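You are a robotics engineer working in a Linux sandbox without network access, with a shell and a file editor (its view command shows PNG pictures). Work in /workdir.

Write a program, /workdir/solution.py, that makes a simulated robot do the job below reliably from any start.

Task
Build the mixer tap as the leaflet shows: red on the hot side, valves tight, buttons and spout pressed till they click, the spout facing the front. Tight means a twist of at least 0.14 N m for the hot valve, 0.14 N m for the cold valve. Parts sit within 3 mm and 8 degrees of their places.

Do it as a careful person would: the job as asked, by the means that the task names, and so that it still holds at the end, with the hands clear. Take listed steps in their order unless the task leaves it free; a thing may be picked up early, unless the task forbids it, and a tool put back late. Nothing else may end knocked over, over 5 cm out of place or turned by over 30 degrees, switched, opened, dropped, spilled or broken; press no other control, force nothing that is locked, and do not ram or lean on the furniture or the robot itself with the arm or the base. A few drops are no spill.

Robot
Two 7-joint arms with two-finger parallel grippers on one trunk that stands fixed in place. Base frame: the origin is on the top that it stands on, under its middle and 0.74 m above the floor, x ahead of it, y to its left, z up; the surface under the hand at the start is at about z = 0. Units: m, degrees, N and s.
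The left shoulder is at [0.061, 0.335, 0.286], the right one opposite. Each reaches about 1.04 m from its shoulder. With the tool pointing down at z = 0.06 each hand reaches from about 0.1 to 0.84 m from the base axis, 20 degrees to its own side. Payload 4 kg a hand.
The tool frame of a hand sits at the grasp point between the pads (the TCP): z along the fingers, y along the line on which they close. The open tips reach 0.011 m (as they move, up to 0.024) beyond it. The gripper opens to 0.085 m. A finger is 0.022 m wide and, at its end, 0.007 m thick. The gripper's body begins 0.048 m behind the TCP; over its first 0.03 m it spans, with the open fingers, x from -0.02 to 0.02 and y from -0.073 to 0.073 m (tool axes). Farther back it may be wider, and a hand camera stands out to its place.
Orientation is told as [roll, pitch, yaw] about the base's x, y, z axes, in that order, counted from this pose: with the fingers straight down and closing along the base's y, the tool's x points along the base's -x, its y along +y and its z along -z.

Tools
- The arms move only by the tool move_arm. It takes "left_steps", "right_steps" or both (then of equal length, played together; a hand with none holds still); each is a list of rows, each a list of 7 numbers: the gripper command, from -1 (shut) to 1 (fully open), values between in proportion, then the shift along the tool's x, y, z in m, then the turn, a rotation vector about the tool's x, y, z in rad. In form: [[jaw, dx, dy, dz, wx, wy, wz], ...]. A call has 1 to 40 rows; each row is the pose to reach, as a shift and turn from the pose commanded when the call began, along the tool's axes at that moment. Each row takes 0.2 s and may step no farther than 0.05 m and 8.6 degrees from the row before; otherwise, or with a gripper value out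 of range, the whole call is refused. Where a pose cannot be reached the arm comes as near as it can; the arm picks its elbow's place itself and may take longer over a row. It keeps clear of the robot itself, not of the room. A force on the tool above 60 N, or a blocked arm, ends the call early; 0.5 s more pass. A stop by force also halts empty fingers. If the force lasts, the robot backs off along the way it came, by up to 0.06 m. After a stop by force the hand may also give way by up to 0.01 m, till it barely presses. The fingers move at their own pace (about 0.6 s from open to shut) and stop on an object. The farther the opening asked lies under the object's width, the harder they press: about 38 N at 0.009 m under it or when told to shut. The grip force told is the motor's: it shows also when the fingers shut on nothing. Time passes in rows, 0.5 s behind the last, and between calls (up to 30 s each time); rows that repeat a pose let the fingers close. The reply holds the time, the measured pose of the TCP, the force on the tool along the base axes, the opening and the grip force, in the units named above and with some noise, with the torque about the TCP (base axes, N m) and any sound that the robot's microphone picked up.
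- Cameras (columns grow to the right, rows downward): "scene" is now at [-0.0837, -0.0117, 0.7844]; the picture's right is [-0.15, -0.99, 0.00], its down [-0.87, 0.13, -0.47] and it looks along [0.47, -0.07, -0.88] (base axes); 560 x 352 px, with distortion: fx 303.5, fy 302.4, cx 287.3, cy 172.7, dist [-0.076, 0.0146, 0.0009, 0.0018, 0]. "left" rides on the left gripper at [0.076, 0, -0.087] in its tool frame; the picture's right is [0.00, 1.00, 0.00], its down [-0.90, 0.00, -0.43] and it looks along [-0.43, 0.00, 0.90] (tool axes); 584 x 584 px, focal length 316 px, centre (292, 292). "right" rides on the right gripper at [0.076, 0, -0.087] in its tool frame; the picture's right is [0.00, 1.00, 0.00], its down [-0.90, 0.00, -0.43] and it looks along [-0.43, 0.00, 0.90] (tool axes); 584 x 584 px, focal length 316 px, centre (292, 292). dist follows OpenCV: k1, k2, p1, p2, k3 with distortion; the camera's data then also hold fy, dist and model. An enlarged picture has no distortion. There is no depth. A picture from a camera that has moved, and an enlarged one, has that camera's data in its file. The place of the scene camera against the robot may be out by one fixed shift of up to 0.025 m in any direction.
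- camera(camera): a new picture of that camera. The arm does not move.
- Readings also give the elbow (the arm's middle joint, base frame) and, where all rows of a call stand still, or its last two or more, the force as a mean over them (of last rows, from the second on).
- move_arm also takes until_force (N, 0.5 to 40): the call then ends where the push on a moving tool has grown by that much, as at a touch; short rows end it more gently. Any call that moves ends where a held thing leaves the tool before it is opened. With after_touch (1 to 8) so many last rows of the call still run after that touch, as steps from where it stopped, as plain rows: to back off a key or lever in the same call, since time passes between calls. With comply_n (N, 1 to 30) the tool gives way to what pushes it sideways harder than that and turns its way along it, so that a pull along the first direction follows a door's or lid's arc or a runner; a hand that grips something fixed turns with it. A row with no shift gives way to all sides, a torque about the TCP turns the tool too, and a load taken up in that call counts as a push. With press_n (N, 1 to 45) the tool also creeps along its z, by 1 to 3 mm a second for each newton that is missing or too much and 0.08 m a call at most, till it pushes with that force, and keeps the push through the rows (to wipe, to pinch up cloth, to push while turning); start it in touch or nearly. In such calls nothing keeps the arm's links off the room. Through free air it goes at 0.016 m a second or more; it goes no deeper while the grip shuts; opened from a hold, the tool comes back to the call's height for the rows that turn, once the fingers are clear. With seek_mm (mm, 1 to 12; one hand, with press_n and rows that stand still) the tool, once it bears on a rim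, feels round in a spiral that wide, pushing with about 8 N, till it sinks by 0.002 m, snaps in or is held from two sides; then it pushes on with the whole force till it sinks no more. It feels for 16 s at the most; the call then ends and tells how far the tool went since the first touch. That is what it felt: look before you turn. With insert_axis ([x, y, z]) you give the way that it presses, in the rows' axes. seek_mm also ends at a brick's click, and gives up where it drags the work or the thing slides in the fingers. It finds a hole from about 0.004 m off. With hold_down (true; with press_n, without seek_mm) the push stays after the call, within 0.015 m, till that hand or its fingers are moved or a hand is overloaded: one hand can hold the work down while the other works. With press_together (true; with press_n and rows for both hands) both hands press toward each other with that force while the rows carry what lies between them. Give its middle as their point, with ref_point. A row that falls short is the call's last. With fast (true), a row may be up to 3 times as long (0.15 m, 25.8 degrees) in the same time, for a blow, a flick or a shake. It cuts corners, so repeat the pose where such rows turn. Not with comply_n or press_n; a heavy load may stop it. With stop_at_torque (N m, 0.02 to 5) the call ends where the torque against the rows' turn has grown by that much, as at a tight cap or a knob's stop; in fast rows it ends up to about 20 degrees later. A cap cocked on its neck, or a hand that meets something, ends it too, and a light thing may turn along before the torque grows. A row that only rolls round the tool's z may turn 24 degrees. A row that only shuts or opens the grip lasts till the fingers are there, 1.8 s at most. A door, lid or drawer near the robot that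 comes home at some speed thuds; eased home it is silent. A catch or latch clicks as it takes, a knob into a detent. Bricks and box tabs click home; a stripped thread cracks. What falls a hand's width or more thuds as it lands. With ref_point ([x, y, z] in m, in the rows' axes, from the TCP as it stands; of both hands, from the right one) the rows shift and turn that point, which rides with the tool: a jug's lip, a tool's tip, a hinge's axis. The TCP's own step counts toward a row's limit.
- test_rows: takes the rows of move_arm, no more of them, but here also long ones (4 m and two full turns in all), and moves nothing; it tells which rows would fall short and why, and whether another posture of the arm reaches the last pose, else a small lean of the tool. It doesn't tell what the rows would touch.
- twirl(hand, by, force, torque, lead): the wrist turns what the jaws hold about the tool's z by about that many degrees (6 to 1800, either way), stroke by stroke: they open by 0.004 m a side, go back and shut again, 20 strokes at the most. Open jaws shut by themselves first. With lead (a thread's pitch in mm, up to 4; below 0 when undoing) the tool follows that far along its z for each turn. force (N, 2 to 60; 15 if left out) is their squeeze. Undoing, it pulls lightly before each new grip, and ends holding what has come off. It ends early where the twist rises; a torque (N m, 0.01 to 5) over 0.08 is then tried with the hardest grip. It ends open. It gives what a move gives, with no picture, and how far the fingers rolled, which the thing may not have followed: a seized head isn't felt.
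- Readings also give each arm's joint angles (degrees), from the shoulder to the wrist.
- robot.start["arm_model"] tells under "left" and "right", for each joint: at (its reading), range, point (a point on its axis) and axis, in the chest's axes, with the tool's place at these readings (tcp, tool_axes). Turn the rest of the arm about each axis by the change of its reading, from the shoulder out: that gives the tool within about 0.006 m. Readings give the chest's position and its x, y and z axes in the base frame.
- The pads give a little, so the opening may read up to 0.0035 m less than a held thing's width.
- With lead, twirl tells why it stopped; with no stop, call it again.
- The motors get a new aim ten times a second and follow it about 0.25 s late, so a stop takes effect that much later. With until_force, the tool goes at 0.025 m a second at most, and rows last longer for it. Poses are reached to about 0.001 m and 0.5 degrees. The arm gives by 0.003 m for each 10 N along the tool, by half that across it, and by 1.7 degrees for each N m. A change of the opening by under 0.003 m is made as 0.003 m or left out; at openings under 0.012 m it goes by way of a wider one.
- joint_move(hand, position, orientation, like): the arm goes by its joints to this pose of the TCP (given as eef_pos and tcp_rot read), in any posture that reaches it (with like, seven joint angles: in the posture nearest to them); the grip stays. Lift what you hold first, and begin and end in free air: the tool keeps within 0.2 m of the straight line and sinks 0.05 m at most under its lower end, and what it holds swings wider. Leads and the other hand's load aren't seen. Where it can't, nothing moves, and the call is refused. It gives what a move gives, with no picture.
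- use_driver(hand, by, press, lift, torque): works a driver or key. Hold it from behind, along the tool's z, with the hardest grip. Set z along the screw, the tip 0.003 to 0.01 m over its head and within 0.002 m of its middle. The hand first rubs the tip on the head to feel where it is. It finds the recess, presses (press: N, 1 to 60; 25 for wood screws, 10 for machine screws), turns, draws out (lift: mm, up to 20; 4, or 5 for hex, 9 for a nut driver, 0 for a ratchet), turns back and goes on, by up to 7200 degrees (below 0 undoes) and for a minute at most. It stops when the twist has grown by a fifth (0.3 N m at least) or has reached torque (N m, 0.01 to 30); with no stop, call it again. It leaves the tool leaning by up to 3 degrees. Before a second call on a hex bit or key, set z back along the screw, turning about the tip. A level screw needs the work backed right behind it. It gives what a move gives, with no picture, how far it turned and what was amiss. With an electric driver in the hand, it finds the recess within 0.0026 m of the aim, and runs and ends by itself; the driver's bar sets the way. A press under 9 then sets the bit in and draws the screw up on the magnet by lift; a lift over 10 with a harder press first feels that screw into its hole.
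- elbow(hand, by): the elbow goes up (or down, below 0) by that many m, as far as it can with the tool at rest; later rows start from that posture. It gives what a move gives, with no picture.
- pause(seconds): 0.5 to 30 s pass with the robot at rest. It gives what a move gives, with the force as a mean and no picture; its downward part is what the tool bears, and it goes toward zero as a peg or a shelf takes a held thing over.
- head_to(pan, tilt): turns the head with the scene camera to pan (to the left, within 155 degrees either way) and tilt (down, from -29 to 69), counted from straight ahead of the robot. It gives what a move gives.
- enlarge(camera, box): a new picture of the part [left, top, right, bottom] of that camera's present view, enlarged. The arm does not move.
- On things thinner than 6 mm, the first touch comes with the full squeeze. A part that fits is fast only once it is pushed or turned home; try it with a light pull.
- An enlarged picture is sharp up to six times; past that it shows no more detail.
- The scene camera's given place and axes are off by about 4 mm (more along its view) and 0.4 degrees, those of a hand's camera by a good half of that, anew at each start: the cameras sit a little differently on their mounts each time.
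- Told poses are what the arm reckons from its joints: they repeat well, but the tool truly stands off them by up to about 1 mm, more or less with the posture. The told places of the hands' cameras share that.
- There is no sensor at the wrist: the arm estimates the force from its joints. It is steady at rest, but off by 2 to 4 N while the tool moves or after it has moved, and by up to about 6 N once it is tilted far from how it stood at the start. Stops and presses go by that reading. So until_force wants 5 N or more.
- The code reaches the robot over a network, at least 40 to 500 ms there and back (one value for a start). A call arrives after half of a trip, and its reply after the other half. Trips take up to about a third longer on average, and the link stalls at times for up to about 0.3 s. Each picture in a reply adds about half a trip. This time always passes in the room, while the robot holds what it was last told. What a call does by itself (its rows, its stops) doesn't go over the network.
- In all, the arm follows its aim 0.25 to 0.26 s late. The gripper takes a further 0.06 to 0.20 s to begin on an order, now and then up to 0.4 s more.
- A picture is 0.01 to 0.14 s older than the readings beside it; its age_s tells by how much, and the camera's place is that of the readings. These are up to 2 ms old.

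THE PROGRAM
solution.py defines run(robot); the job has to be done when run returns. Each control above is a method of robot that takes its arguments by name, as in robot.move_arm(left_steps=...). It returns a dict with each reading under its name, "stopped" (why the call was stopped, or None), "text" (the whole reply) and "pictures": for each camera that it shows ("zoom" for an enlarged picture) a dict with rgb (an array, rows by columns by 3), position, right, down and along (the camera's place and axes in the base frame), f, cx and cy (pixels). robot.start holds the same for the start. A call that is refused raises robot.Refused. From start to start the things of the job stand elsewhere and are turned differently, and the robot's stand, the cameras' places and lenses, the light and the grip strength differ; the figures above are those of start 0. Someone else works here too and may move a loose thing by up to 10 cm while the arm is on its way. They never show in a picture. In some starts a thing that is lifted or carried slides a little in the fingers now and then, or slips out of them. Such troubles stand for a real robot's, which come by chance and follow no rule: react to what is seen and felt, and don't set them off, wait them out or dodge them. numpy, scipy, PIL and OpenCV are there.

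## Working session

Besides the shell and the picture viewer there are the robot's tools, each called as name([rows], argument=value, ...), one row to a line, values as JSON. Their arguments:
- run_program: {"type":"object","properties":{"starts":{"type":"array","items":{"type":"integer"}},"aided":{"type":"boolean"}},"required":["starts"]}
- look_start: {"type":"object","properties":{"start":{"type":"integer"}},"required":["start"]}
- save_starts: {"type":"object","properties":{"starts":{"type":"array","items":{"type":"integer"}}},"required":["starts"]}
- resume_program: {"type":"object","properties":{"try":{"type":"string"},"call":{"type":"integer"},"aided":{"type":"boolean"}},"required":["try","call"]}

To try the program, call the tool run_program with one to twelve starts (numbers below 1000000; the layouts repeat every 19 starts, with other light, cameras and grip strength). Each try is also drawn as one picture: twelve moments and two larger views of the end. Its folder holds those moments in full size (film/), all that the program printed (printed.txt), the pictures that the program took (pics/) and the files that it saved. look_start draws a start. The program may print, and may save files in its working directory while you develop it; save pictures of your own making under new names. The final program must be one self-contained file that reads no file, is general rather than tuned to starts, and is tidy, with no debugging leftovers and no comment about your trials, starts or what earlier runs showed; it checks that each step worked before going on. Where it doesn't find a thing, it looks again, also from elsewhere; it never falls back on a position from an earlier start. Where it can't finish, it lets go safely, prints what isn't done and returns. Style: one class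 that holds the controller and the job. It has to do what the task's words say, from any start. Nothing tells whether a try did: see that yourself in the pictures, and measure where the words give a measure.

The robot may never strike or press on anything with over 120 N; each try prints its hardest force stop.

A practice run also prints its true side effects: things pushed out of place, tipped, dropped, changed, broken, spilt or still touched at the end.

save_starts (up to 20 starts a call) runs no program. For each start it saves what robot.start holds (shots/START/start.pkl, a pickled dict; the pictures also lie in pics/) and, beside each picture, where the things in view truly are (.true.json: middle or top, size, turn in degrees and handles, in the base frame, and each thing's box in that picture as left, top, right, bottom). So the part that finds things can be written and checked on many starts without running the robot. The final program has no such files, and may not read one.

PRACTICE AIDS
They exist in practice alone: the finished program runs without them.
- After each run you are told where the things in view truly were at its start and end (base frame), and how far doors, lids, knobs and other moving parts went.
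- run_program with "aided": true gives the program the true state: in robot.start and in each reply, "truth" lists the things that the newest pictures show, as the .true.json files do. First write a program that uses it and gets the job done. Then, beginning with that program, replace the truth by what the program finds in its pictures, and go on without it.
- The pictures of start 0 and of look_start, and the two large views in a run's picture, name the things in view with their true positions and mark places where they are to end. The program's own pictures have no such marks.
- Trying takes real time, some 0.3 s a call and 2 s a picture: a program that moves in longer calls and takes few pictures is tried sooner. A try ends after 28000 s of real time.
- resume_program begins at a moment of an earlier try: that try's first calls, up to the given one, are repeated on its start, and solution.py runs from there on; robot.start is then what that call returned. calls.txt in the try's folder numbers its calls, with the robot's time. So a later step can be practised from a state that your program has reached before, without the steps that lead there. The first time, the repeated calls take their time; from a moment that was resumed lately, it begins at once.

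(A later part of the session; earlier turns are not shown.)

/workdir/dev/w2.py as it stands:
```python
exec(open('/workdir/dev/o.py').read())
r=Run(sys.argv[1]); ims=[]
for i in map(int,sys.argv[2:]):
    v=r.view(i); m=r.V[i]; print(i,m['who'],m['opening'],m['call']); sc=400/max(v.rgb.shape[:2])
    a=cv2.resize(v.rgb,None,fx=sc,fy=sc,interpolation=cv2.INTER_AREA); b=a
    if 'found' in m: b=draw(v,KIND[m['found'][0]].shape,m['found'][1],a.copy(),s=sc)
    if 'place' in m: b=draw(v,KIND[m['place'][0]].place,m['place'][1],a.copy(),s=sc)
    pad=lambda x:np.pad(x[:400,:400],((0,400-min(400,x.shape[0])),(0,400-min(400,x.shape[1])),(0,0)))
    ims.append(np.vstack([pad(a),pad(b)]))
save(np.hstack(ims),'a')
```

```bash
cd /workdir && export OPENBLAS_NUM_THREADS=1 && python3 dev/w2.py 018_start10 83 84 && cp v/a.png v/b.png && python3 dev/w2.py 018_start2 61 62 && python3 -c "
import cv2,numpy as np
a=cv2.imread('v/b.png');b=cv2.imread('v/a.png');cv2.imwrite('v/a.png',np.hstack([a,b]))"; grep -A22 "== cold handle\|== hot handle" runs/018_start0/log.txt | grep -v "feel " | cut -c1-160 | head -40
```

```text
83 locate 0.0548 271
84 locate 0.0548 274
61 locate 0.0555 213
62 locate 0.0555 216
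[ 573.1 c212 cpu30] == cold handle
      look#63x1 handle seen 0.60 [ 306.9 -344.8   12. ] t0.0 h54 | err [-2.1  1.2 -0. ] true tilt 0 yaw -36.0
      look#64x1 handle seen 0.63 [ 306.7 -344.9   12. ] t0.0 h54 | err [-2.3  1.1 -0. ] true tilt 0 yaw -36.0
      look#64x2 handle seen 0.63 [ 306.8 -344.9   12. ] t0.0 h54 | err [-2.2  1.1 -0. ] true tilt 0 yaw -36.0
[ 592.4 c222 cpu32] grasped handle right lean -10 cost 15.0 opening 0.036 tool [ 309.3 -344.7   37.7] t9.8 h-171
      hold#65 moved 1.1 seen [0.62, 0.6, 0.58, 0.62, 0.61] d [-0.1 -0.1 -0.4] tilt 1.1 spin -1.0 | err [-1.8  1.6 -0.5] true tilt 0 yaw -37.0
      hold#66 moved 1.0 seen [0.66, 0.66, 0.65, 0.67, 0.43] d [-0.1  0.5 -0.4] tilt 0.7 spin 0.6 | err [-0.9  0.1  0.5] true tilt 1 yaw 0.0
      place#67 [0.74] [0.5 0.1]
      gap 45.4 [-24.  -25.4] [-0.4, -0.4, 0.0]
      hold#68 moved 0.9 seen [0.63, 0.62, 0.61, 0.32, 0.62] d [ 0.1 -0.6 -0.3] tilt 0.3 spin 0.2 | err [-2.3  0.4  0.4] true tilt 1 yaw 0.0
      gap 0.6 [-0.1 -0.5] [1.5, 0.3, 1.0]
      look#69x1 handle seen 0.57 [263.4 -86.2  94.7] t0.0 h89 | err [-2.6 -0.2 -0.3] true tilt 0 yaw -1.0
[ 613.3 c237 cpu33]    done cold handle [-0.8 -0.5 -0.3] t0.0 h90
[ 613.3 c237 cpu33] == hot handle
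      look#70x1 handle seen 0.58 [452.  331.6   8.8] t43.5 h115 | err [-1.2 -0.5  0.4] true tilt 44 yaw -164.0
      look#71x1 handle seen 0.61 [452.1 331.9   9.2] t44.3 h115 | err [-0.9 -0.1  0.6] true tilt 44 yaw -164.0
      look#71x2 handle seen 0.57 [452.  331.9   8.8] t43.7 h115 | err [-1.1 -0.3  0.3] true tilt 44 yaw -164.0
[ 641.0 c248 cpu34] grasped handle left lean -20 cost 30.0 opening 0.0372 tool [456.2 345.1  30.8] t23.8 h71
      hold#72 moved 1.3 seen [0.49, 0.29, 0.47, 0.49, 0.49] d [-0.   0.2 -0.4] tilt 1.7 spin -1.0 | err [-0.8  0.7 -0.9] true tilt 42 yaw -163.0
      hold#73 moved 1.1 seen [0.56, 0.54, 0.55, 0.52, 0.56] d [-0.1 -0.5 -0.4] tilt 0.9 spin 1.0 | err [-0.7  0.3  0.1] true tilt 0 yaw -179.0
      place#74 [0.68] [-0.2 -0.6]
      gap 46.2 [23.5 23.8] [1.2, 1.2, -1.1]
      hold#75 moved 1.1 seen [0.56, 0.53, 0.55, 0.56, 0.33] d [0.1 0.8 0.6] tilt 0.2 spin -0.3 | err [-1.1  0.9 -0.6] true tilt 0 yaw 180.0
      gap -1.0 [0.6 0.6] [0.5, 1.1, 1.3]
      look#76x1 handle seen 0.52 [264.   65.8  94.9] t0.0 h0 | err [-1.   0.8 -0.1] true tilt 0 yaw -180.0
[ 664.5 c263 cpu36]    done hot handle [ 0.2  0.2 -0.1] t0.0 h1
[ 664.5 c263 cpu36] == hot button
      look#77x1 button seen 0.90 [404.  219.   12.1] t0.0 h-0 | err [-1.   0.   0.1] true tilt 0 yaw 5.0
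--
[1656.8 c660 cpu357] == cold handle
      look#227x1 handle seen 0.45 [263.8 -86.   95.9] t0.0 h-1 | err [-2.2 -0.   0.9] true tilt 0 yaw -1.0
      look#228x1 handle seen 0.46 [263.9 -86.   95.8] t0.0 h-1 | err [-2.1 -0.   0.8] true tilt 0 yaw -1.0
      look#228x2 handle seen 0.46 [263.8 -86.   95.8] t0.0 h-1 | err [-2.2 -0.   0.8] true tilt 0 yaw -1.0
[1667.0 c665 cpu358]    done cold handle [ 0.5 -0.   0.8] t0.0 h-1
[1667.0 c665 cpu358] == hot handle
      look#229x1 handle seen 0.47 [263.9  65.7  94.9] t0.0 h-0 | err [-1.1  0.7 -0.1] true tilt 0 yaw -180.0
      look#230x1 handle seen 0.47 [263.8  65.7  94.9] t0.0 h-0 | err [-1.2  0.7 -0.1] true tilt 0 yaw -180.0
      look#230x2 handle seen 0.47 [263.8  65.7  95.1] t0.0 h-0 | err [-1.2  0.7  0.1] true tilt 0 yaw -180.0
[1676.5 c670 cpu359]    done hot handle [-0.1 -0.4  0.1] t0.0 h0
The tap is built.
```

View /workdir/v/a.png

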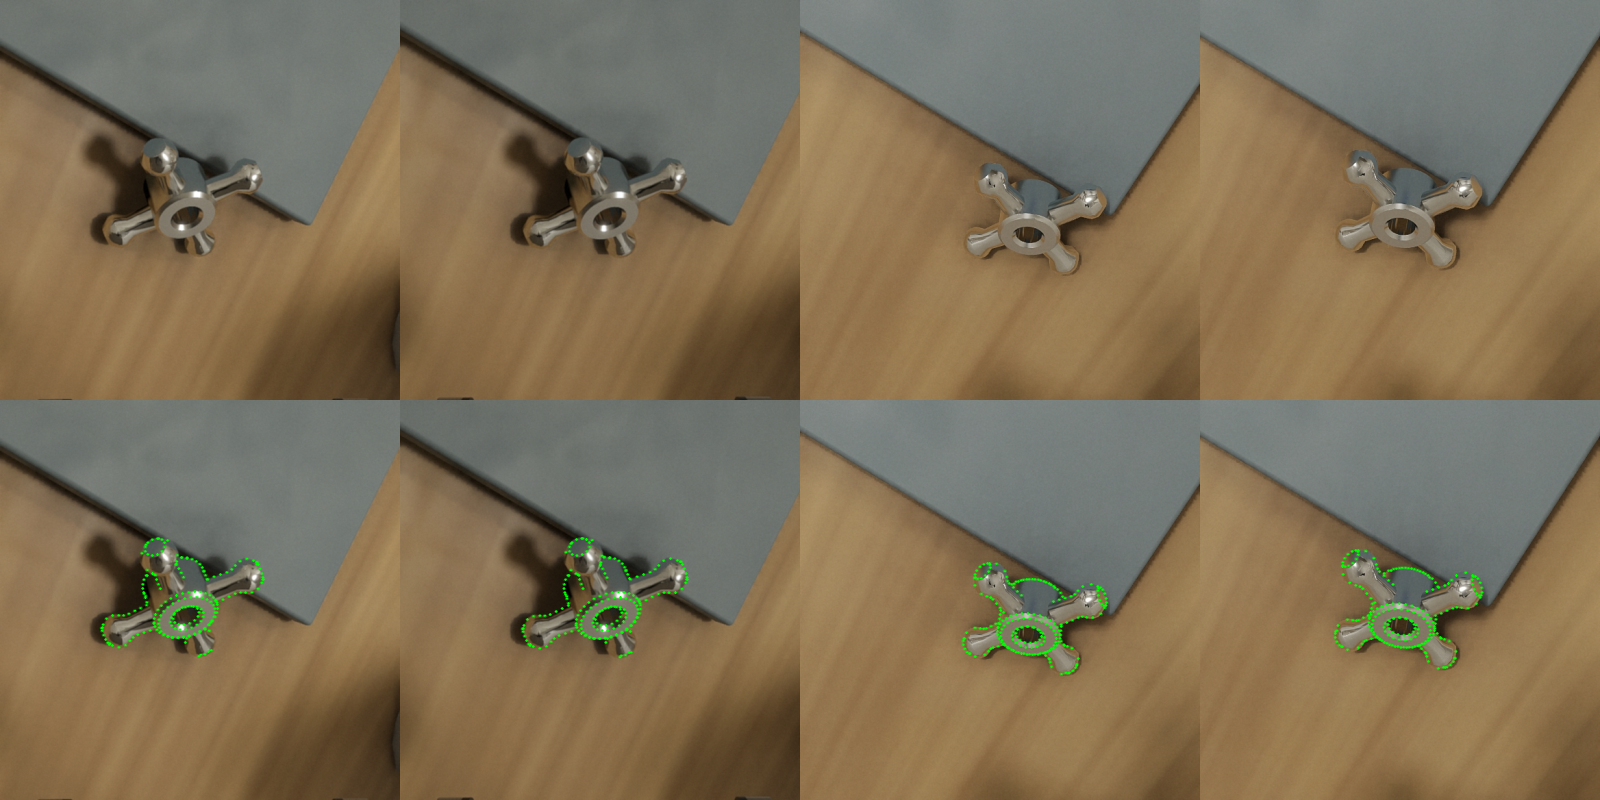

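```bash
cd /workdir; ls; wc -l src/*.py; cat src/p1.py
```

```text
__pycache__
dev
mont.py
pics
runs
shots
solution.py
src
src_bak13
start0
v
  194 src/p1.py
  323 src/p2.py
  229 src/p3.py
  364 src/p4.py
  563 src/p5.py
 1673 total
"""Builds the mixer tap that the leaflet shows.

Parts are found by fitting their drawn edges to the pictures, taken with a grasp that is planned
for wherever they lie, and put home by sight and touch. Each one is looked at again before the
next step begins.

Poses are 4 x 4 matrices. Lengths are in m and angles in degrees; the drawings of parts are in mm.
A RuntimeError stands for a setback from which a step may start over.
"""
from contextlib import suppress
from itertools import product
from types import SimpleNamespace as Record

import cv2
import numpy as np
from numpy.linalg import inv, norm
from scipy import ndimage
from scipy.spatial.transform import Rotation


# ---------------------------------------------------------------------------------- geometry

def unit(v):
    return v / (norm(v, axis=-1, keepdims=True) + 1e-12)


def shift(x=0.0, y=0.0, z=0.0):
    pose = np.eye(4)
    pose[:3, 3] = x, y, z
    return pose


def turn(axis, degrees):
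    """The rotation, or the array of rotations, about the axis 'x', 'y' or 'z'."""
    angle = np.radians(degrees)
    i, j = {'x': (1, 2), 'y': (2, 0), 'z': (0, 1)}[axis]
    pose = np.zeros(np.shape(angle) + (4, 4)) + np.eye(4)
    pose[..., i, i] = pose[..., j, j] = np.cos(angle)
    pose[..., j, i], pose[..., i, j] = np.sin(angle), -np.sin(angle)
    return pose


CIRCLE = turn('z', np.arange(0, 360, 20))[:, :3, 0]


def as_pose(step):
    """The pose of a shift and a rotation vector (rad)."""
    pose = shift(*step[:3])
    pose[:3, :3] = cv2.Rodrigues(np.array(step[3:6], float))[0]
    return pose


def as_step(pose):
    return np.r_[pose[:3, 3], Rotation.from_matrix(pose[:3, :3]).as_rotvec()]


def apart(a, b):
    """The distance and the angle between two poses."""
    step = as_step(inv(a) @ b)
    return norm(step[:3]), np.degrees(norm(step[3:]))


def moved(pose, points):
    return np.atleast_2d(points) @ np.swapaxes(pose[..., :3, :3], -1, -2) + pose[..., None, :3, 3]


def tilt_of(pose):
    return np.degrees(np.arccos(np.clip(pose[..., 2, 2], -1, 1)))


def heading_of(pose):
    return np.degrees(np.arctan2(pose[..., 1, 0] - pose[..., 0, 1], pose[..., 0, 0] + pose[..., 1, 1]))


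def wrapped(degrees, period=360):
    return (degrees + period / 2) % period - period / 2


def cylinder_gaps(points, cylinders):
    """Distances from points to the nearest of some cylinders, each a row of end, end, radius."""
    middle, span = (cylinders[:, :3] + cylinders[:, 3:6]) / 2, cylinders[:, 3:6] - cylinders[:, :3]
    axis = unit(span)
    along = points @ axis.T - (middle * axis).sum(1)
    square = (points ** 2).sum(-1)[..., None] - 2 * points @ middle.T + (middle ** 2).sum(1)
    side = np.sqrt(np.maximum(square - along ** 2, 0)) - cylinders[:, 6]
    end = abs(along) - norm(span, axis=1) / 2
    outside = np.hypot(np.maximum(side, 0), np.maximum(end, 0))
    return (outside + np.minimum(np.maximum(side, end), 0)).min(-1, initial=1.0)


def moved_cylinders(pose, cylinders):
    return np.c_[moved(pose, cylinders[:, :3]), moved(pose, cylinders[:, 3:6]), cylinders[:, 6]]


# --------------------------------------------------------------------------------- the robot

HANDS = {'left': 1, 'right': -1}
DOWN = turn('y', 180)
SHOULDER, UPPER_ARM, FOREARM, WRIST_TO_TCP = np.array([0.06, 0.33, 0.285]), 0.4208, 0.3143, 0.3095
JOINT_LOW = np.array([-160, -115, -160, 20, -160, -108, -163])
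JOINT_HIGH = np.array([160, 115, 160, 139, 160, 108, 163])
SWIVELS = np.array([0, -15, 15, -32, 32, -55, 55])
FULLY_OPEN = 0.085
HAND_CAMERA = shift(0.0758, 0, -0.0866) @ turn('y', -25.51) @ turn('z', 90)
TRUNK = np.array([[0, 0, 0, -0.05, 0, 0.85, 0.07],
                  [0.06, 0.33, 0, 0.06, 0.33, 0.34, 0.06],
                  [0.06, -0.33, 0, 0.06, -0.33, 0.34, 0.06]])


def mirrored(hand, pose):
    """The right arm is the mirror image of the left one."""
    mirror = np.diag([1.0, HANDS[hand], 1.0, 1.0])
    return mirror @ pose @ mirror


def links(hand, joints):
    """The poses of shoulder, elbow, wrist and tool at these joint angles."""
    j = np.moveaxis(joints, -1, 0)
    shoulder = shift(*SHOULDER) @ turn('z', -j[0]) @ turn('y', j[1]) @ turn('z', j[2])
    elbow = shoulder @ shift(z=UPPER_ARM) @ turn('y', j[3])
    wrist = elbow @ shift(z=FOREARM) @ turn('z', j[4]) @ turn('y', j[5]) @ turn('z', j[6] + 180)
    return [mirrored(hand, link) for link in (shoulder, elbow, wrist, wrist @ shift(z=WRIST_TO_TCP))]


def zyz_angles(pose):
    return np.stack([np.degrees(np.arctan2(pose[..., 1, 2], pose[..., 0, 2])), tilt_of(pose),
                     np.degrees(np.arctan2(pose[..., 2, 1], -pose[..., 2, 0]))], -1)


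def postures(hand, tools):
    """For each tool pose, the joint angles of several postures and their strain (inf: no reach)."""
    tools = mirrored(hand, tools)[:, None]
    x, y, z = np.moveaxis(tools[..., :3, 3] - WRIST_TO_TCP * tools[..., :3, 2] - SHOULDER, -1, 0)
    cosine = (x * x + y * y + z * z - UPPER_ARM ** 2 - FOREARM ** 2) / (2 * UPPER_ARM * FOREARM)
    bend = np.arccos(np.clip(cosine, -1, 1))
    lead = np.arctan2(FOREARM * np.sin(bend), UPPER_ARM + FOREARM * np.cos(bend))
    upper = (turn('z', np.degrees(np.arctan2(y, x))) @ turn('y', np.degrees(np.arctan2(np.hypot(x, y), z)))
             @ turn('z', SWIVELS) @ turn('y', -np.degrees(lead)))
    bend = np.degrees(bend) + 0 * SWIVELS
    shoulder = zyz_angles(upper)
    shoulder = np.where(abs(shoulder[..., 2:]) > 90, shoulder * [1, -1, 1] + [180, 0, 180], shoulder)
    wrist = zyz_angles(np.swapaxes(upper @ turn('y', bend), -1, -2) @ tools) - [0, 0, 180]
    joints = np.concatenate([shoulder * [-1, 1, 1], bend[..., None], wrist], -1)
    joints = wrapped(np.concatenate([joints, joints * [1, 1, 1, 1, 1, -1, 1] + [0, 0, 0, 0, 180, 0, 180]], 1))
    room = np.minimum(joints - JOINT_LOW, JOINT_HIGH - joints)
    strain = (0.4 * abs(np.tile(SWIVELS, 2)) + np.maximum([20, 20, 20, 5, 50, 15, 20] - room, 0).sum(-1)
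              + 2 * np.maximum(18 - abs(joints[..., 5]), 0))
    return joints, np.where(room.min(-1) > 0, strain, np.inf)


def arm_spheres(hand, joints):
    """Spheres (centres, radii) round the upper arm and the forearm."""
    shoulder, elbow = links(hand, joints)[:2]
    marks = np.outer([0.5, 0.75, 1], [0, 0, 1])
    return np.concatenate([moved(shoulder, marks * UPPER_ARM), moved(elbow, marks * FOREARM)], -2), 0.075


def tip_reach(opening):
    """How far the fingertips stand beyond the TCP."""
    return 0.011 + (np.sqrt(0.057 ** 2 - (opening / 2 - 0.0049) ** 2) - 0.0428) * 13 / 14


def hand_spheres(opening, fingers=True):
    """Spheres (centres, radii) that make up the hand, in the tool frame."""
    half, tip = 500 * opening, 1000 * tip_reach(opening)
    balls = [(0, 0, -z, 50) for z in (180, 220, 265, 310)] + [(0, 0, -105, 43), (0, 0, -140, 45)]
    balls += [(0, y, -68, 21) for y in (-22, 0, 22)] + [(55, y, -145, 27) for y in (-25, 0, 25)]
    balls += [(78, 0, -95, 24), (48, 0, -110, 24), (-40, 0, -90, 22)]
    for x, side in product((-7, 7), (-1, 1)):
        balls += [(x, side * (48 + half / 4), -62, 16), (x, side * (34 + half * 0.6), -44, 13),
                  (x, side * (half + 16), tip - 50, 12)]
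    if fingers:
        for x, side in product((-1, 0, 1), (-1, 1)):
            balls += [(11 * x, side * (half + y), tip, 0) for y in (0, 7)]
            balls += [((11 - r) * x, side * (half + r), tip - back, r)
                      for back, r in ((4, 3.5), (11, 4), (19, 5), (28, 6.5), (38, 8.5))]
    balls = np.array(balls) / 1000
    return balls[:, :3], balls[:, 3]


def behind_fingers(points, opening):
    """Which of these points, in the hand camera's frame, the fingers hide."""
    half, tip = opening / 2, tip_reach(opening)
    eye = HAND_CAMERA[:3, 3]
    rays = points @ HAND_CAMERA[:3, :3].T + 1e-9
    rays[:, 1] = abs(rays[:, 1])
    hidden = np.zeros(len(points), bool)
    for low, high in (((-0.012, half - 0.0005, tip - 0.04), (0.012, half + 0.011, tip + 0.001)),
                      ((-0.021, half - 0.004, -0.07), (0.021, half + 0.035, tip - 0.036)),
                      ((-0.021, -0.001, -0.1), (0.021, 0.075, -0.046))):
        a, b = (low - eye) / rays, (high - eye) / rays
        hidden |= np.minimum(a, b).max(1) < np.minimum(np.maximum(a, b).min(1), 1.02)
    return hidden
```

```bash
cd /workdir; cat src/p2.py
```

```text
# ------------------------------------------------------------------------------------- sight

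VOXEL = 0.0005
FINE = (2, 1.2, 0.7, 0.35)  # mm: the search widths of a close fit


def make_view(rgb, focal, centre, camera, opening=None):
    """A picture without distortion. The opening is that of the fingers in a hand's picture.

    Where the picture has a fourth channel and that is 0, its edges are ignored.
    """
    return Record(rgb=rgb, focal=focal, centre=np.array(centre), camera=camera, opening=opening, fields={})


def pixels(view, seen):
    """The pixels of points that are given in the camera's frame."""
    return view.centre + view.focal * seen[..., :2] / np.maximum(seen[..., 2:], 1e-3)


def project(view, points):
    return pixels(view, (points - view.camera[:3, 3]) @ view.camera[:3, :3])


def at_height(view, pixel, z):
    """The points at height z that these pixels show."""
    ray = (pixel - view.centre) / view.focal @ view.camera[:3, :2].T + view.camera[:3, 2]
    return view.camera[:3, 3] + ray * (z - view.camera[2, 3]) / np.minimum(ray[..., 2:], -1e-3)


def magnification(view, point):
    """Pixels per metre at a point."""
    return view.focal / ((point - view.camera[:3, 3]) @ view.camera[:3, 2])


def sample(image, pixel):
    count = pixel.size // 2
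    grid = np.zeros((count // 1024 * 1024 + 1024, 2), np.float32)
    grid[:count] = pixel.reshape(-1, 2) - 0.5
    values = cv2.remap(image, grid.reshape(-1, 1024, 2), None, cv2.INTER_LINEAR)
    return values.reshape(len(grid), -1)[:count].reshape(*pixel.shape[:-1], -1)


def cropped(view, point, radius, cell):
    """The part of a view round a point, with pixels no finer than cell."""
    scale, size = magnification(view, point), np.array(view.rgb.shape[1::-1])
    middle, shrink = project(view, point), min(1, 1 / (cell * scale))
    low = np.clip(middle - 1.25 * radius * scale, 0, size - 40).astype(int)
    high = np.clip(middle + 1.25 * radius * scale, low + 40, size).astype(int)
    rgb = cv2.resize(view.rgb[low[1]:high[1], low[0]:high[0]], None, fx=shrink, fy=shrink,
                     interpolation=cv2.INTER_AREA)
    return make_view(rgb, view.focal * shrink, (view.centre - low) * shrink, view.camera, view.opening)


def blank_out(view, cylinders):
    """Has the edges ignored where these cylinders show in a view."""
    if view.rgb.shape[2] == 3:
        view.rgb = np.dstack([view.rgb, np.ones_like(view.rgb[..., 0])])
    mask = view.rgb[..., 3].copy()
    for a, b, radius in zip(cylinders[:, :3], cylinders[:, 3:6], cylinders[:, 6] + 0.003):
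        rim = radius * CIRCLE[:, :2] @ np.linalg.svd([b - a])[2][1:]
        ends = np.r_[a + rim - 0.002 * unit(b - a), b + rim + 0.002 * unit(b - a)]
        if (magnification(view, ends) > 0).all():
            cv2.fillConvexPoly(mask, cv2.convexHull(project(view, ends).astype(np.int32)), 0)
    view.rgb[..., 3], view.fields = mask, {}


def stitched(tiles):
    """One view out of several enlarged ones that were taken from the same place."""
    focal, size = tiles[0].focal, np.array(tiles[0].rgb.shape[1::-1])
    low = np.min([-t.centre / t.focal for t in tiles], 0) * focal
    high = np.max([(size - t.centre) / t.focal for t in tiles], 0) * focal
    width, height = (int(n) for n in high - low)
    total = np.zeros((height, width, 4), np.float32)
    for tile in tiles:
        feather = np.outer(*(np.bartlett(n + 2)[1:-1] ** 2 for n in tile.rgb.shape[:2]))[..., None]
        scale = focal / tile.focal
        warp = np.c_[scale * np.eye(2), (0.5 - tile.centre) * scale - low - 0.5]
        total += cv2.warpAffine(np.dstack([tile.rgb * feather, feather]).astype(np.float32), warp, (width, height))
    rgb = (total[..., :3] / np.maximum(total[..., 3:], 1e-20)).round().astype(np.uint8)
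    return make_view(rgb, focal, -low, tiles[0].camera, tiles[0].opening)


def gradients(view):
    """The gradients of a view as vectors of twice their angle, and their energy."""
    image = cv2.GaussianBlur(16 * np.sqrt(view.rgb[..., :3].astype(np.float32) + 4), (0, 0), 0.8)
    gx, gy = cv2.Scharr(image, -1, 1, 0) / 32, cv2.Scharr(image, -1, 0, 1) / 32
    xx, yy, xy = (np.einsum('ijk,ijk->ij', a, b) for a, b in ((gx, gx), (gy, gy), (gx, gy)))
    return np.dstack([xx - yy, 2 * xy]) * view.rgb[..., 3:].min(2, initial=1, keepdims=True), xx + yy


def edge_field(view, blur=0.0):
    """The edges of a view as vectors of twice their angle, about 1 long whatever their contrast."""
    if 'sharp' not in view.fields:
        vectors, energy = gradients(view)
        level = cv2.GaussianBlur(energy, (0, 0), 2.0) + 0.3 * energy + 3 * np.median(energy[::3, ::3]) + 1
        view.fields['sharp'] = vectors / level[..., None]
    octave = round(2 * np.log2(max(blur, 0.5)))
    if octave <= -2:
        return view.fields['sharp']
    if octave not in view.fields:
        gain = np.float32(np.sqrt(1 + 2.0 ** octave))
        view.fields[octave] = cv2.GaussianBlur(view.fields['sharp'], (0, 0), 2 ** (octave / 2)) * gain
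    return view.fields[octave]


def doubled(normals):
    return np.stack([normals[:, 0] ** 2 - normals[:, 1] ** 2, 2 * normals[:, 0] * normals[:, 1]], 1)


def pattern_of(line):
    """What an outline expects of the edge field, less what mere straight lines would give."""
    expected = doubled(line.normal)
    expected -= line.weight @ expected / (line.weight.sum() + 1e-9)
    return expected * line.weight[:, None] / max(line.weight.sum(), 0.6 * line.total, 1e-9)


def make_shape(pieces, loops=(), gap=0.002):
    """The edges of a thing made of turned pieces, and of closed loops of straight edges.

    A piece is a profile and its pose. The profile's corners run anticlockwise; each is radius and
    height in mm, then optionally the weight of its rim and that of the outline of the next side.
    """
    rims, sides, hull, profiles = [], [], [], []
    for corners, pose in pieces:
        table = np.array([(corner + (1, 1))[:4] for corner in corners], float)
        profile = table[:, :2] / 1000
        runs = np.roll(profile, -1, 0) - profile
        normals = unit(runs[:, ::-1] * [1, -1])
        origin, (x, y, z) = pose[:3, 3], pose[:3, :3].T
        profiles.append((profile, origin, z))
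        for i, (radius, height) in enumerate(profile):
            angles = np.linspace(0, 2 * np.pi, max(12, int(2 * np.pi * radius / gap)), endpoint=False)[:, None]
            out = np.cos(angles) * x + np.sin(angles) * y
            hull.append(origin + radius * out + height * z)
            if radius > 0 and table[i, 2] > 0:
                bisector = unit(normals[i] + normals[i - 1])
                rims.append(np.c_[hull[-1], np.cross(z, out), bisector[0] * out + bisector[1] * z,
                                  np.full(len(out), table[i, 2])])
            count = int(norm(runs[i]) / gap + 0.4)
            if normals[i, 0] > 0.1 and table[i, 3] > 0:
                sides += [np.r_[profile[i] + runs[i] * (k + 0.5) / count, normals[i], table[i, 3], origin, x, y, z]
                          for k in range(count)]
    for loop in loops:
        loop = np.array(loop) / 1000
        for a, b in zip(loop, np.roll(loop, -1, 0)):
            rims.append([np.r_[p, unit(b - a), 0, 0, 1, 1] for p in np.linspace(a, b, int(norm(b - a) / gap / 2))])
    hull = np.concatenate(hull)
    low = hull.min(0) - 0.002
    solid = np.zeros(((hull.max(0) + 0.002 - low) / VOXEL).astype(int) + 1, bool)
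    for profile, origin, axis in profiles:
        fill_turned(solid, low, profile, origin, axis)
    return Record(rims=np.concatenate(rims), sides=np.reshape(sides, (-1, 17)), low=low, solid=solid,
                  hull=hull[::max(1, len(hull) // 150)], middle=(hull.min(0) + hull.max(0)) / 2, sketches={})


def fill_turned(solid, low, profile, origin, axis):
    """Marks the voxels that lie inside one turned piece."""
    (radius, top), bottom = profile.max(0), profile[:, 1].min() - 0.001
    section = np.zeros((int((top - bottom) * 1e4) + 20, int(radius * 1e4) + 20), np.uint8)
    cv2.fillPoly(section, [np.round((profile - [0, bottom]) * 1e4).astype(np.int32)], 1)
    ends, pad = origin + np.outer([bottom, top], axis), radius * np.sqrt(1.0001 - axis ** 2)
    first = np.maximum((ends.min(0) - pad - low) / VOXEL, 0).astype(int)
    last = np.minimum((ends.max(0) + pad - low) / VOXEL + 1, solid.shape).astype(int)
    grid = np.ix_(*[(low[k] + (np.arange(first[k], last[k]) + 0.5) * VOXEL - origin[k]).astype(np.float32)
                    for k in range(3)])
    z = sum(g * np.float32(a) for g, a in zip(grid, axis))
    r = np.sqrt(np.maximum(sum(g * g for g in grid) - z * z, 0))
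    solid[tuple(map(slice, first, last))] |= section[
        np.clip(((z - np.float32(bottom)) * 1e4).astype(np.int16), 0, len(section) - 1),
        np.minimum((r * 1e4).astype(np.int16), section.shape[1] - 1)] > 0


def self_hidden(shape, points, eye):
    steps = np.arange(0.0005, 0.06, 0.0012)[:, None]
    cells = (((points - shape.low)[:, None] + unit(eye - points)[:, None] * steps) / VOXEL).astype(np.int32)
    return shape.solid.ravel()[np.ravel_multi_index(np.moveaxis(cells, -1, 0), shape.solid.shape, 'clip')].any(1)


def edges_from(shape, eye):
    """The rims and outlines that an eye sees: rows of point, tangent, outward normal and weight."""
    r, height, out, up, weight = shape.sides[:, :5].T[..., None]
    origin, x, y, z = np.split(shape.sides[:, 5:], 4, 1)
    ex, ey, ez = (((eye - origin) * axis).sum(1, keepdims=True) for axis in (x, y, z))
    cosine = (out * r - up * (ez - height)) / (out * np.hypot(ex, ey) + 1e-9)
    edges = [shape.rims]
    for side in (1, -1):
        angle = np.arctan2(ey, ex) + side * np.arccos(np.clip(cosine, -1, 1))
        e = np.cos(angle) * x + np.sin(angle) * y
        rows = np.c_[origin + r * e + height * z, out * z - up * e, out * e + up * z, weight]
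        edges.append(rows[abs(cosine[:, 0]) < 0.97])
    edges = np.concatenate(edges)
    return edges[~self_hidden(shape, edges[:, :3] + 0.0006 * edges[:, 6:9], eye)]


def sketch_from(shape, eye):
    """A thinned-out edges_from that is kept for all eyes in about that direction."""
    key = (*np.round(6 * unit(eye - shape.middle)), norm(eye) < 0.45)
    if key not in shape.sketches:
        edges = edges_from(shape, shape.middle + unit(np.array(key[:3])) * (0.2 if key[3] else 0.8))
        shape.sketches[key] = edges[::len(edges) // 130 + 1].astype(np.float32)
    return shape.sketches[key]


def outline(shape, view, seen_pose, edges_of=edges_from):
    """Where the edges of a shape, posed in the camera's frame, fall in a view."""
    rotation, position = seen_pose[:3, :3], seen_pose[:3, 3]
    edges = edges_of(shape, -position @ rotation)
    seen = edges[:, :3] @ rotation.T + position
    pixel, scale = pixels(view, seen), view.focal / seen[:, 2]
    tangent = 1e4 * (pixels(view, seen + 1e-4 * edges[:, 3:6] @ rotation.T) - pixel)
    length = np.hypot(*tangent.T) + 1e-9
    weight = edges[:, 9] * np.minimum(length / scale, 1)
    keep = (pixel > 3).all(1) & (pixel < np.array(view.rgb.shape[1::-1]) - 3).all(1) & (weight > 0.05)
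    if view.opening is not None:
        keep &= ~behind_fingers(seen, view.opening)
    return Record(points=edges[keep, :3], pixel=pixel[keep], weight=weight[keep], scale=scale[keep],
                  normal=(tangent[:, ::-1] * [1, -1] / length[:, None])[keep], total=weight.sum())


def support(shape, view, seen_pose):
    """How well a view bears out the edges of a posed shape: 0 by chance, near 1 at best."""
    line = outline(shape, view, seen_pose)
    if len(line.pixel) < 12:
        return 0.0
    found = sample(edge_field(view, 0.0002 * line.scale.mean()), line.pixel)
    return float((found / np.maximum(norm(found, axis=1), 1)[:, None] * pattern_of(line)).sum())


def align(shape, views, seen_pose, spread, widths):
    """The numbers x with which seen_pose(x, view) lays the shape's edges best on those of the views.

    spread tells how far each number may lie from 0; widths (mm) narrow the search round by round.
    """
    spread = np.asarray(spread, float)
    x, steps = np.zeros(len(spread)), np.linspace(-3, 3, 31)
    for width in np.array(widths) / 1000:
        slopes, profiles, weights = [], [], []
        for view in views:
            line = outline(shape, view, seen_pose(x, view))
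            if len(line.pixel) < 8:
                continue
            nudged = pixels(view, moved(np.array([seen_pose(x + d, view) for d in 1e-5 * np.eye(len(x))]), line.points))
            slopes.append((((nudged - line.pixel) * line.normal).sum(2) * 1e5 / line.scale / width).T)
            across = line.pixel[:, None] + (line.normal * line.scale[:, None] * width)[:, None] * steps[:, None]
            found = sample(edge_field(view, 0.15 * width * line.scale.mean()), across)
            profiles.append(np.maximum((found * doubled(line.normal)[:, None]).sum(2), 0) ** 2)
            weights.append(line.weight)
        if not slopes:
            break
        slopes, profiles, weights = map(np.concatenate, (slopes, profiles, weights))
        change = np.zeros(len(x))
        for sigma in (1.2, 1, 0.8, 0.7, 0.6, 0.5, 0.45, 0.4, 0.4, 0.4):
            votes = profiles * np.exp(-0.5 * ((steps - (slopes @ change)[:, None]) / sigma) ** 2)
            mass = votes.sum(1)
            pull = slopes.T * (0.1 * weights * mass / (mass + 0.3) / sigma ** 2)
            change = np.linalg.solve(pull @ slopes + np.diag(spread ** -2),
                                     pull @ (votes @ steps / (mass + 1e-9)) - x / spread ** 2)
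        x = x + change
    return x


def fit(shape, views, pose, spread, widths=FINE):
    """Refines a pose; spread is that of its shift and its turn (rad). Gives the pose and its support in each view.

    The shape may look a little larger or smaller than drawn, so its size tells its distance only roughly.
    """
    pivot = shift(*moved(pose, shape.middle)[0])
    local = inv(pivot) @ pose
    seen_pivot = {id(view): inv(view.camera) @ pivot for view in views}

    def seen_pose(x, view):
        return seen_pivot[id(view)] @ as_pose(x) @ np.diag([1 + x[6]] * 3 + [1]) @ local

    x = align(shape, views, seen_pose, [*spread, 0.008], widths)
    return pivot @ as_pose(x) @ local, [support(shape, view, seen_pose(x, view)) for view in views]


def slide_over(shape, view, poses, reach):
    """Slides each pose over a view by up to reach. Gives the best place of each and its score."""
    middles = moved(poses, shape.middle)[:, 0]
    span = 2 * int(reach * magnification(view, middles[0]) / 2 + 1)
    field = np.pad(edge_field(view, 1.4), ((span, span), (span, span), (0, 0))).view(np.complex64)[..., 0]
    windows = np.lib.stride_tricks.sliding_window_view(field, (2 * span + 1,) * 2)[..., ::2, ::2]
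    slides, scores = np.zeros((len(poses), 2)), np.zeros(len(poses))
    for i, seen_pose in enumerate(inv(view.camera) @ poses):
        line = outline(shape, view, seen_pose, sketch_from)
        columns, rows = line.pixel.astype(int).T
        match = np.einsum('i,ijk', (pattern_of(line) @ [1, -1j]).astype(np.complex64), windows[rows, columns]).real
        scores[i], slides[i] = match.max(), np.unravel_index(match.argmax(), match.shape)[::-1]
    poses = poses.copy()
    poses[:, :3, 3] += at_height(view, project(view, middles) + 2 * slides - span, middles[:, 2:]) - middles
    return poses, scores


def busy_spots(view, size, z=0.025):
    """Places at height z where bold edges of many directions crowd within size, and how densely."""
    if 'bold' not in view.fields:
        vectors, energy = gradients(view)
        bold = np.dstack([vectors, norm(vectors, axis=2)]) / (energy[..., None] + 100)
        view.fields['bold'] = cv2.resize(bold, None, fx=0.25, fy=0.25, interpolation=cv2.INTER_AREA)
    scale = magnification(view, at_height(view, np.array(view.rgb.shape[1::-1]) / 2, z))
    smooth = cv2.GaussianBlur(view.fields['bold'], (0, 0), 0.4 * size * scale / 4)
    crowd = smooth[..., 2] - norm(smooth[..., :2], axis=2)
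    peaks = crowd == ndimage.maximum_filter(crowd, int(size * scale / 4) + 3)
    return at_height(view, 4 * np.argwhere(peaks)[:, ::-1] + 2, z), crowd[peaks] / crowd.max()


def hue_at(view, points):
    """'red' or 'blue' if many of these points look so, else None."""
    if len(points) < 3:
        return None
    red, green, blue = np.log(sample(view.rgb, project(view, points))[:, :3] + 8.0).T
    shares = {'red': np.mean(red - green > np.maximum(0.3, 0.15 + 0.5 * (green - blue))),
              'blue': np.mean(2 * blue - red - green > 0.5)}
    return max(shares, key=shares.get) if max(shares.values()) > 0.25 else None


def is_wood(rgb):
    """Tells the warm table top from the board, the paper and the walls."""
    warmth = np.log(rgb[..., 0] + 8.0) - np.log(rgb[..., 2] + 8.0)
    return warmth > np.percentile(warmth, 90) - 0.35
```

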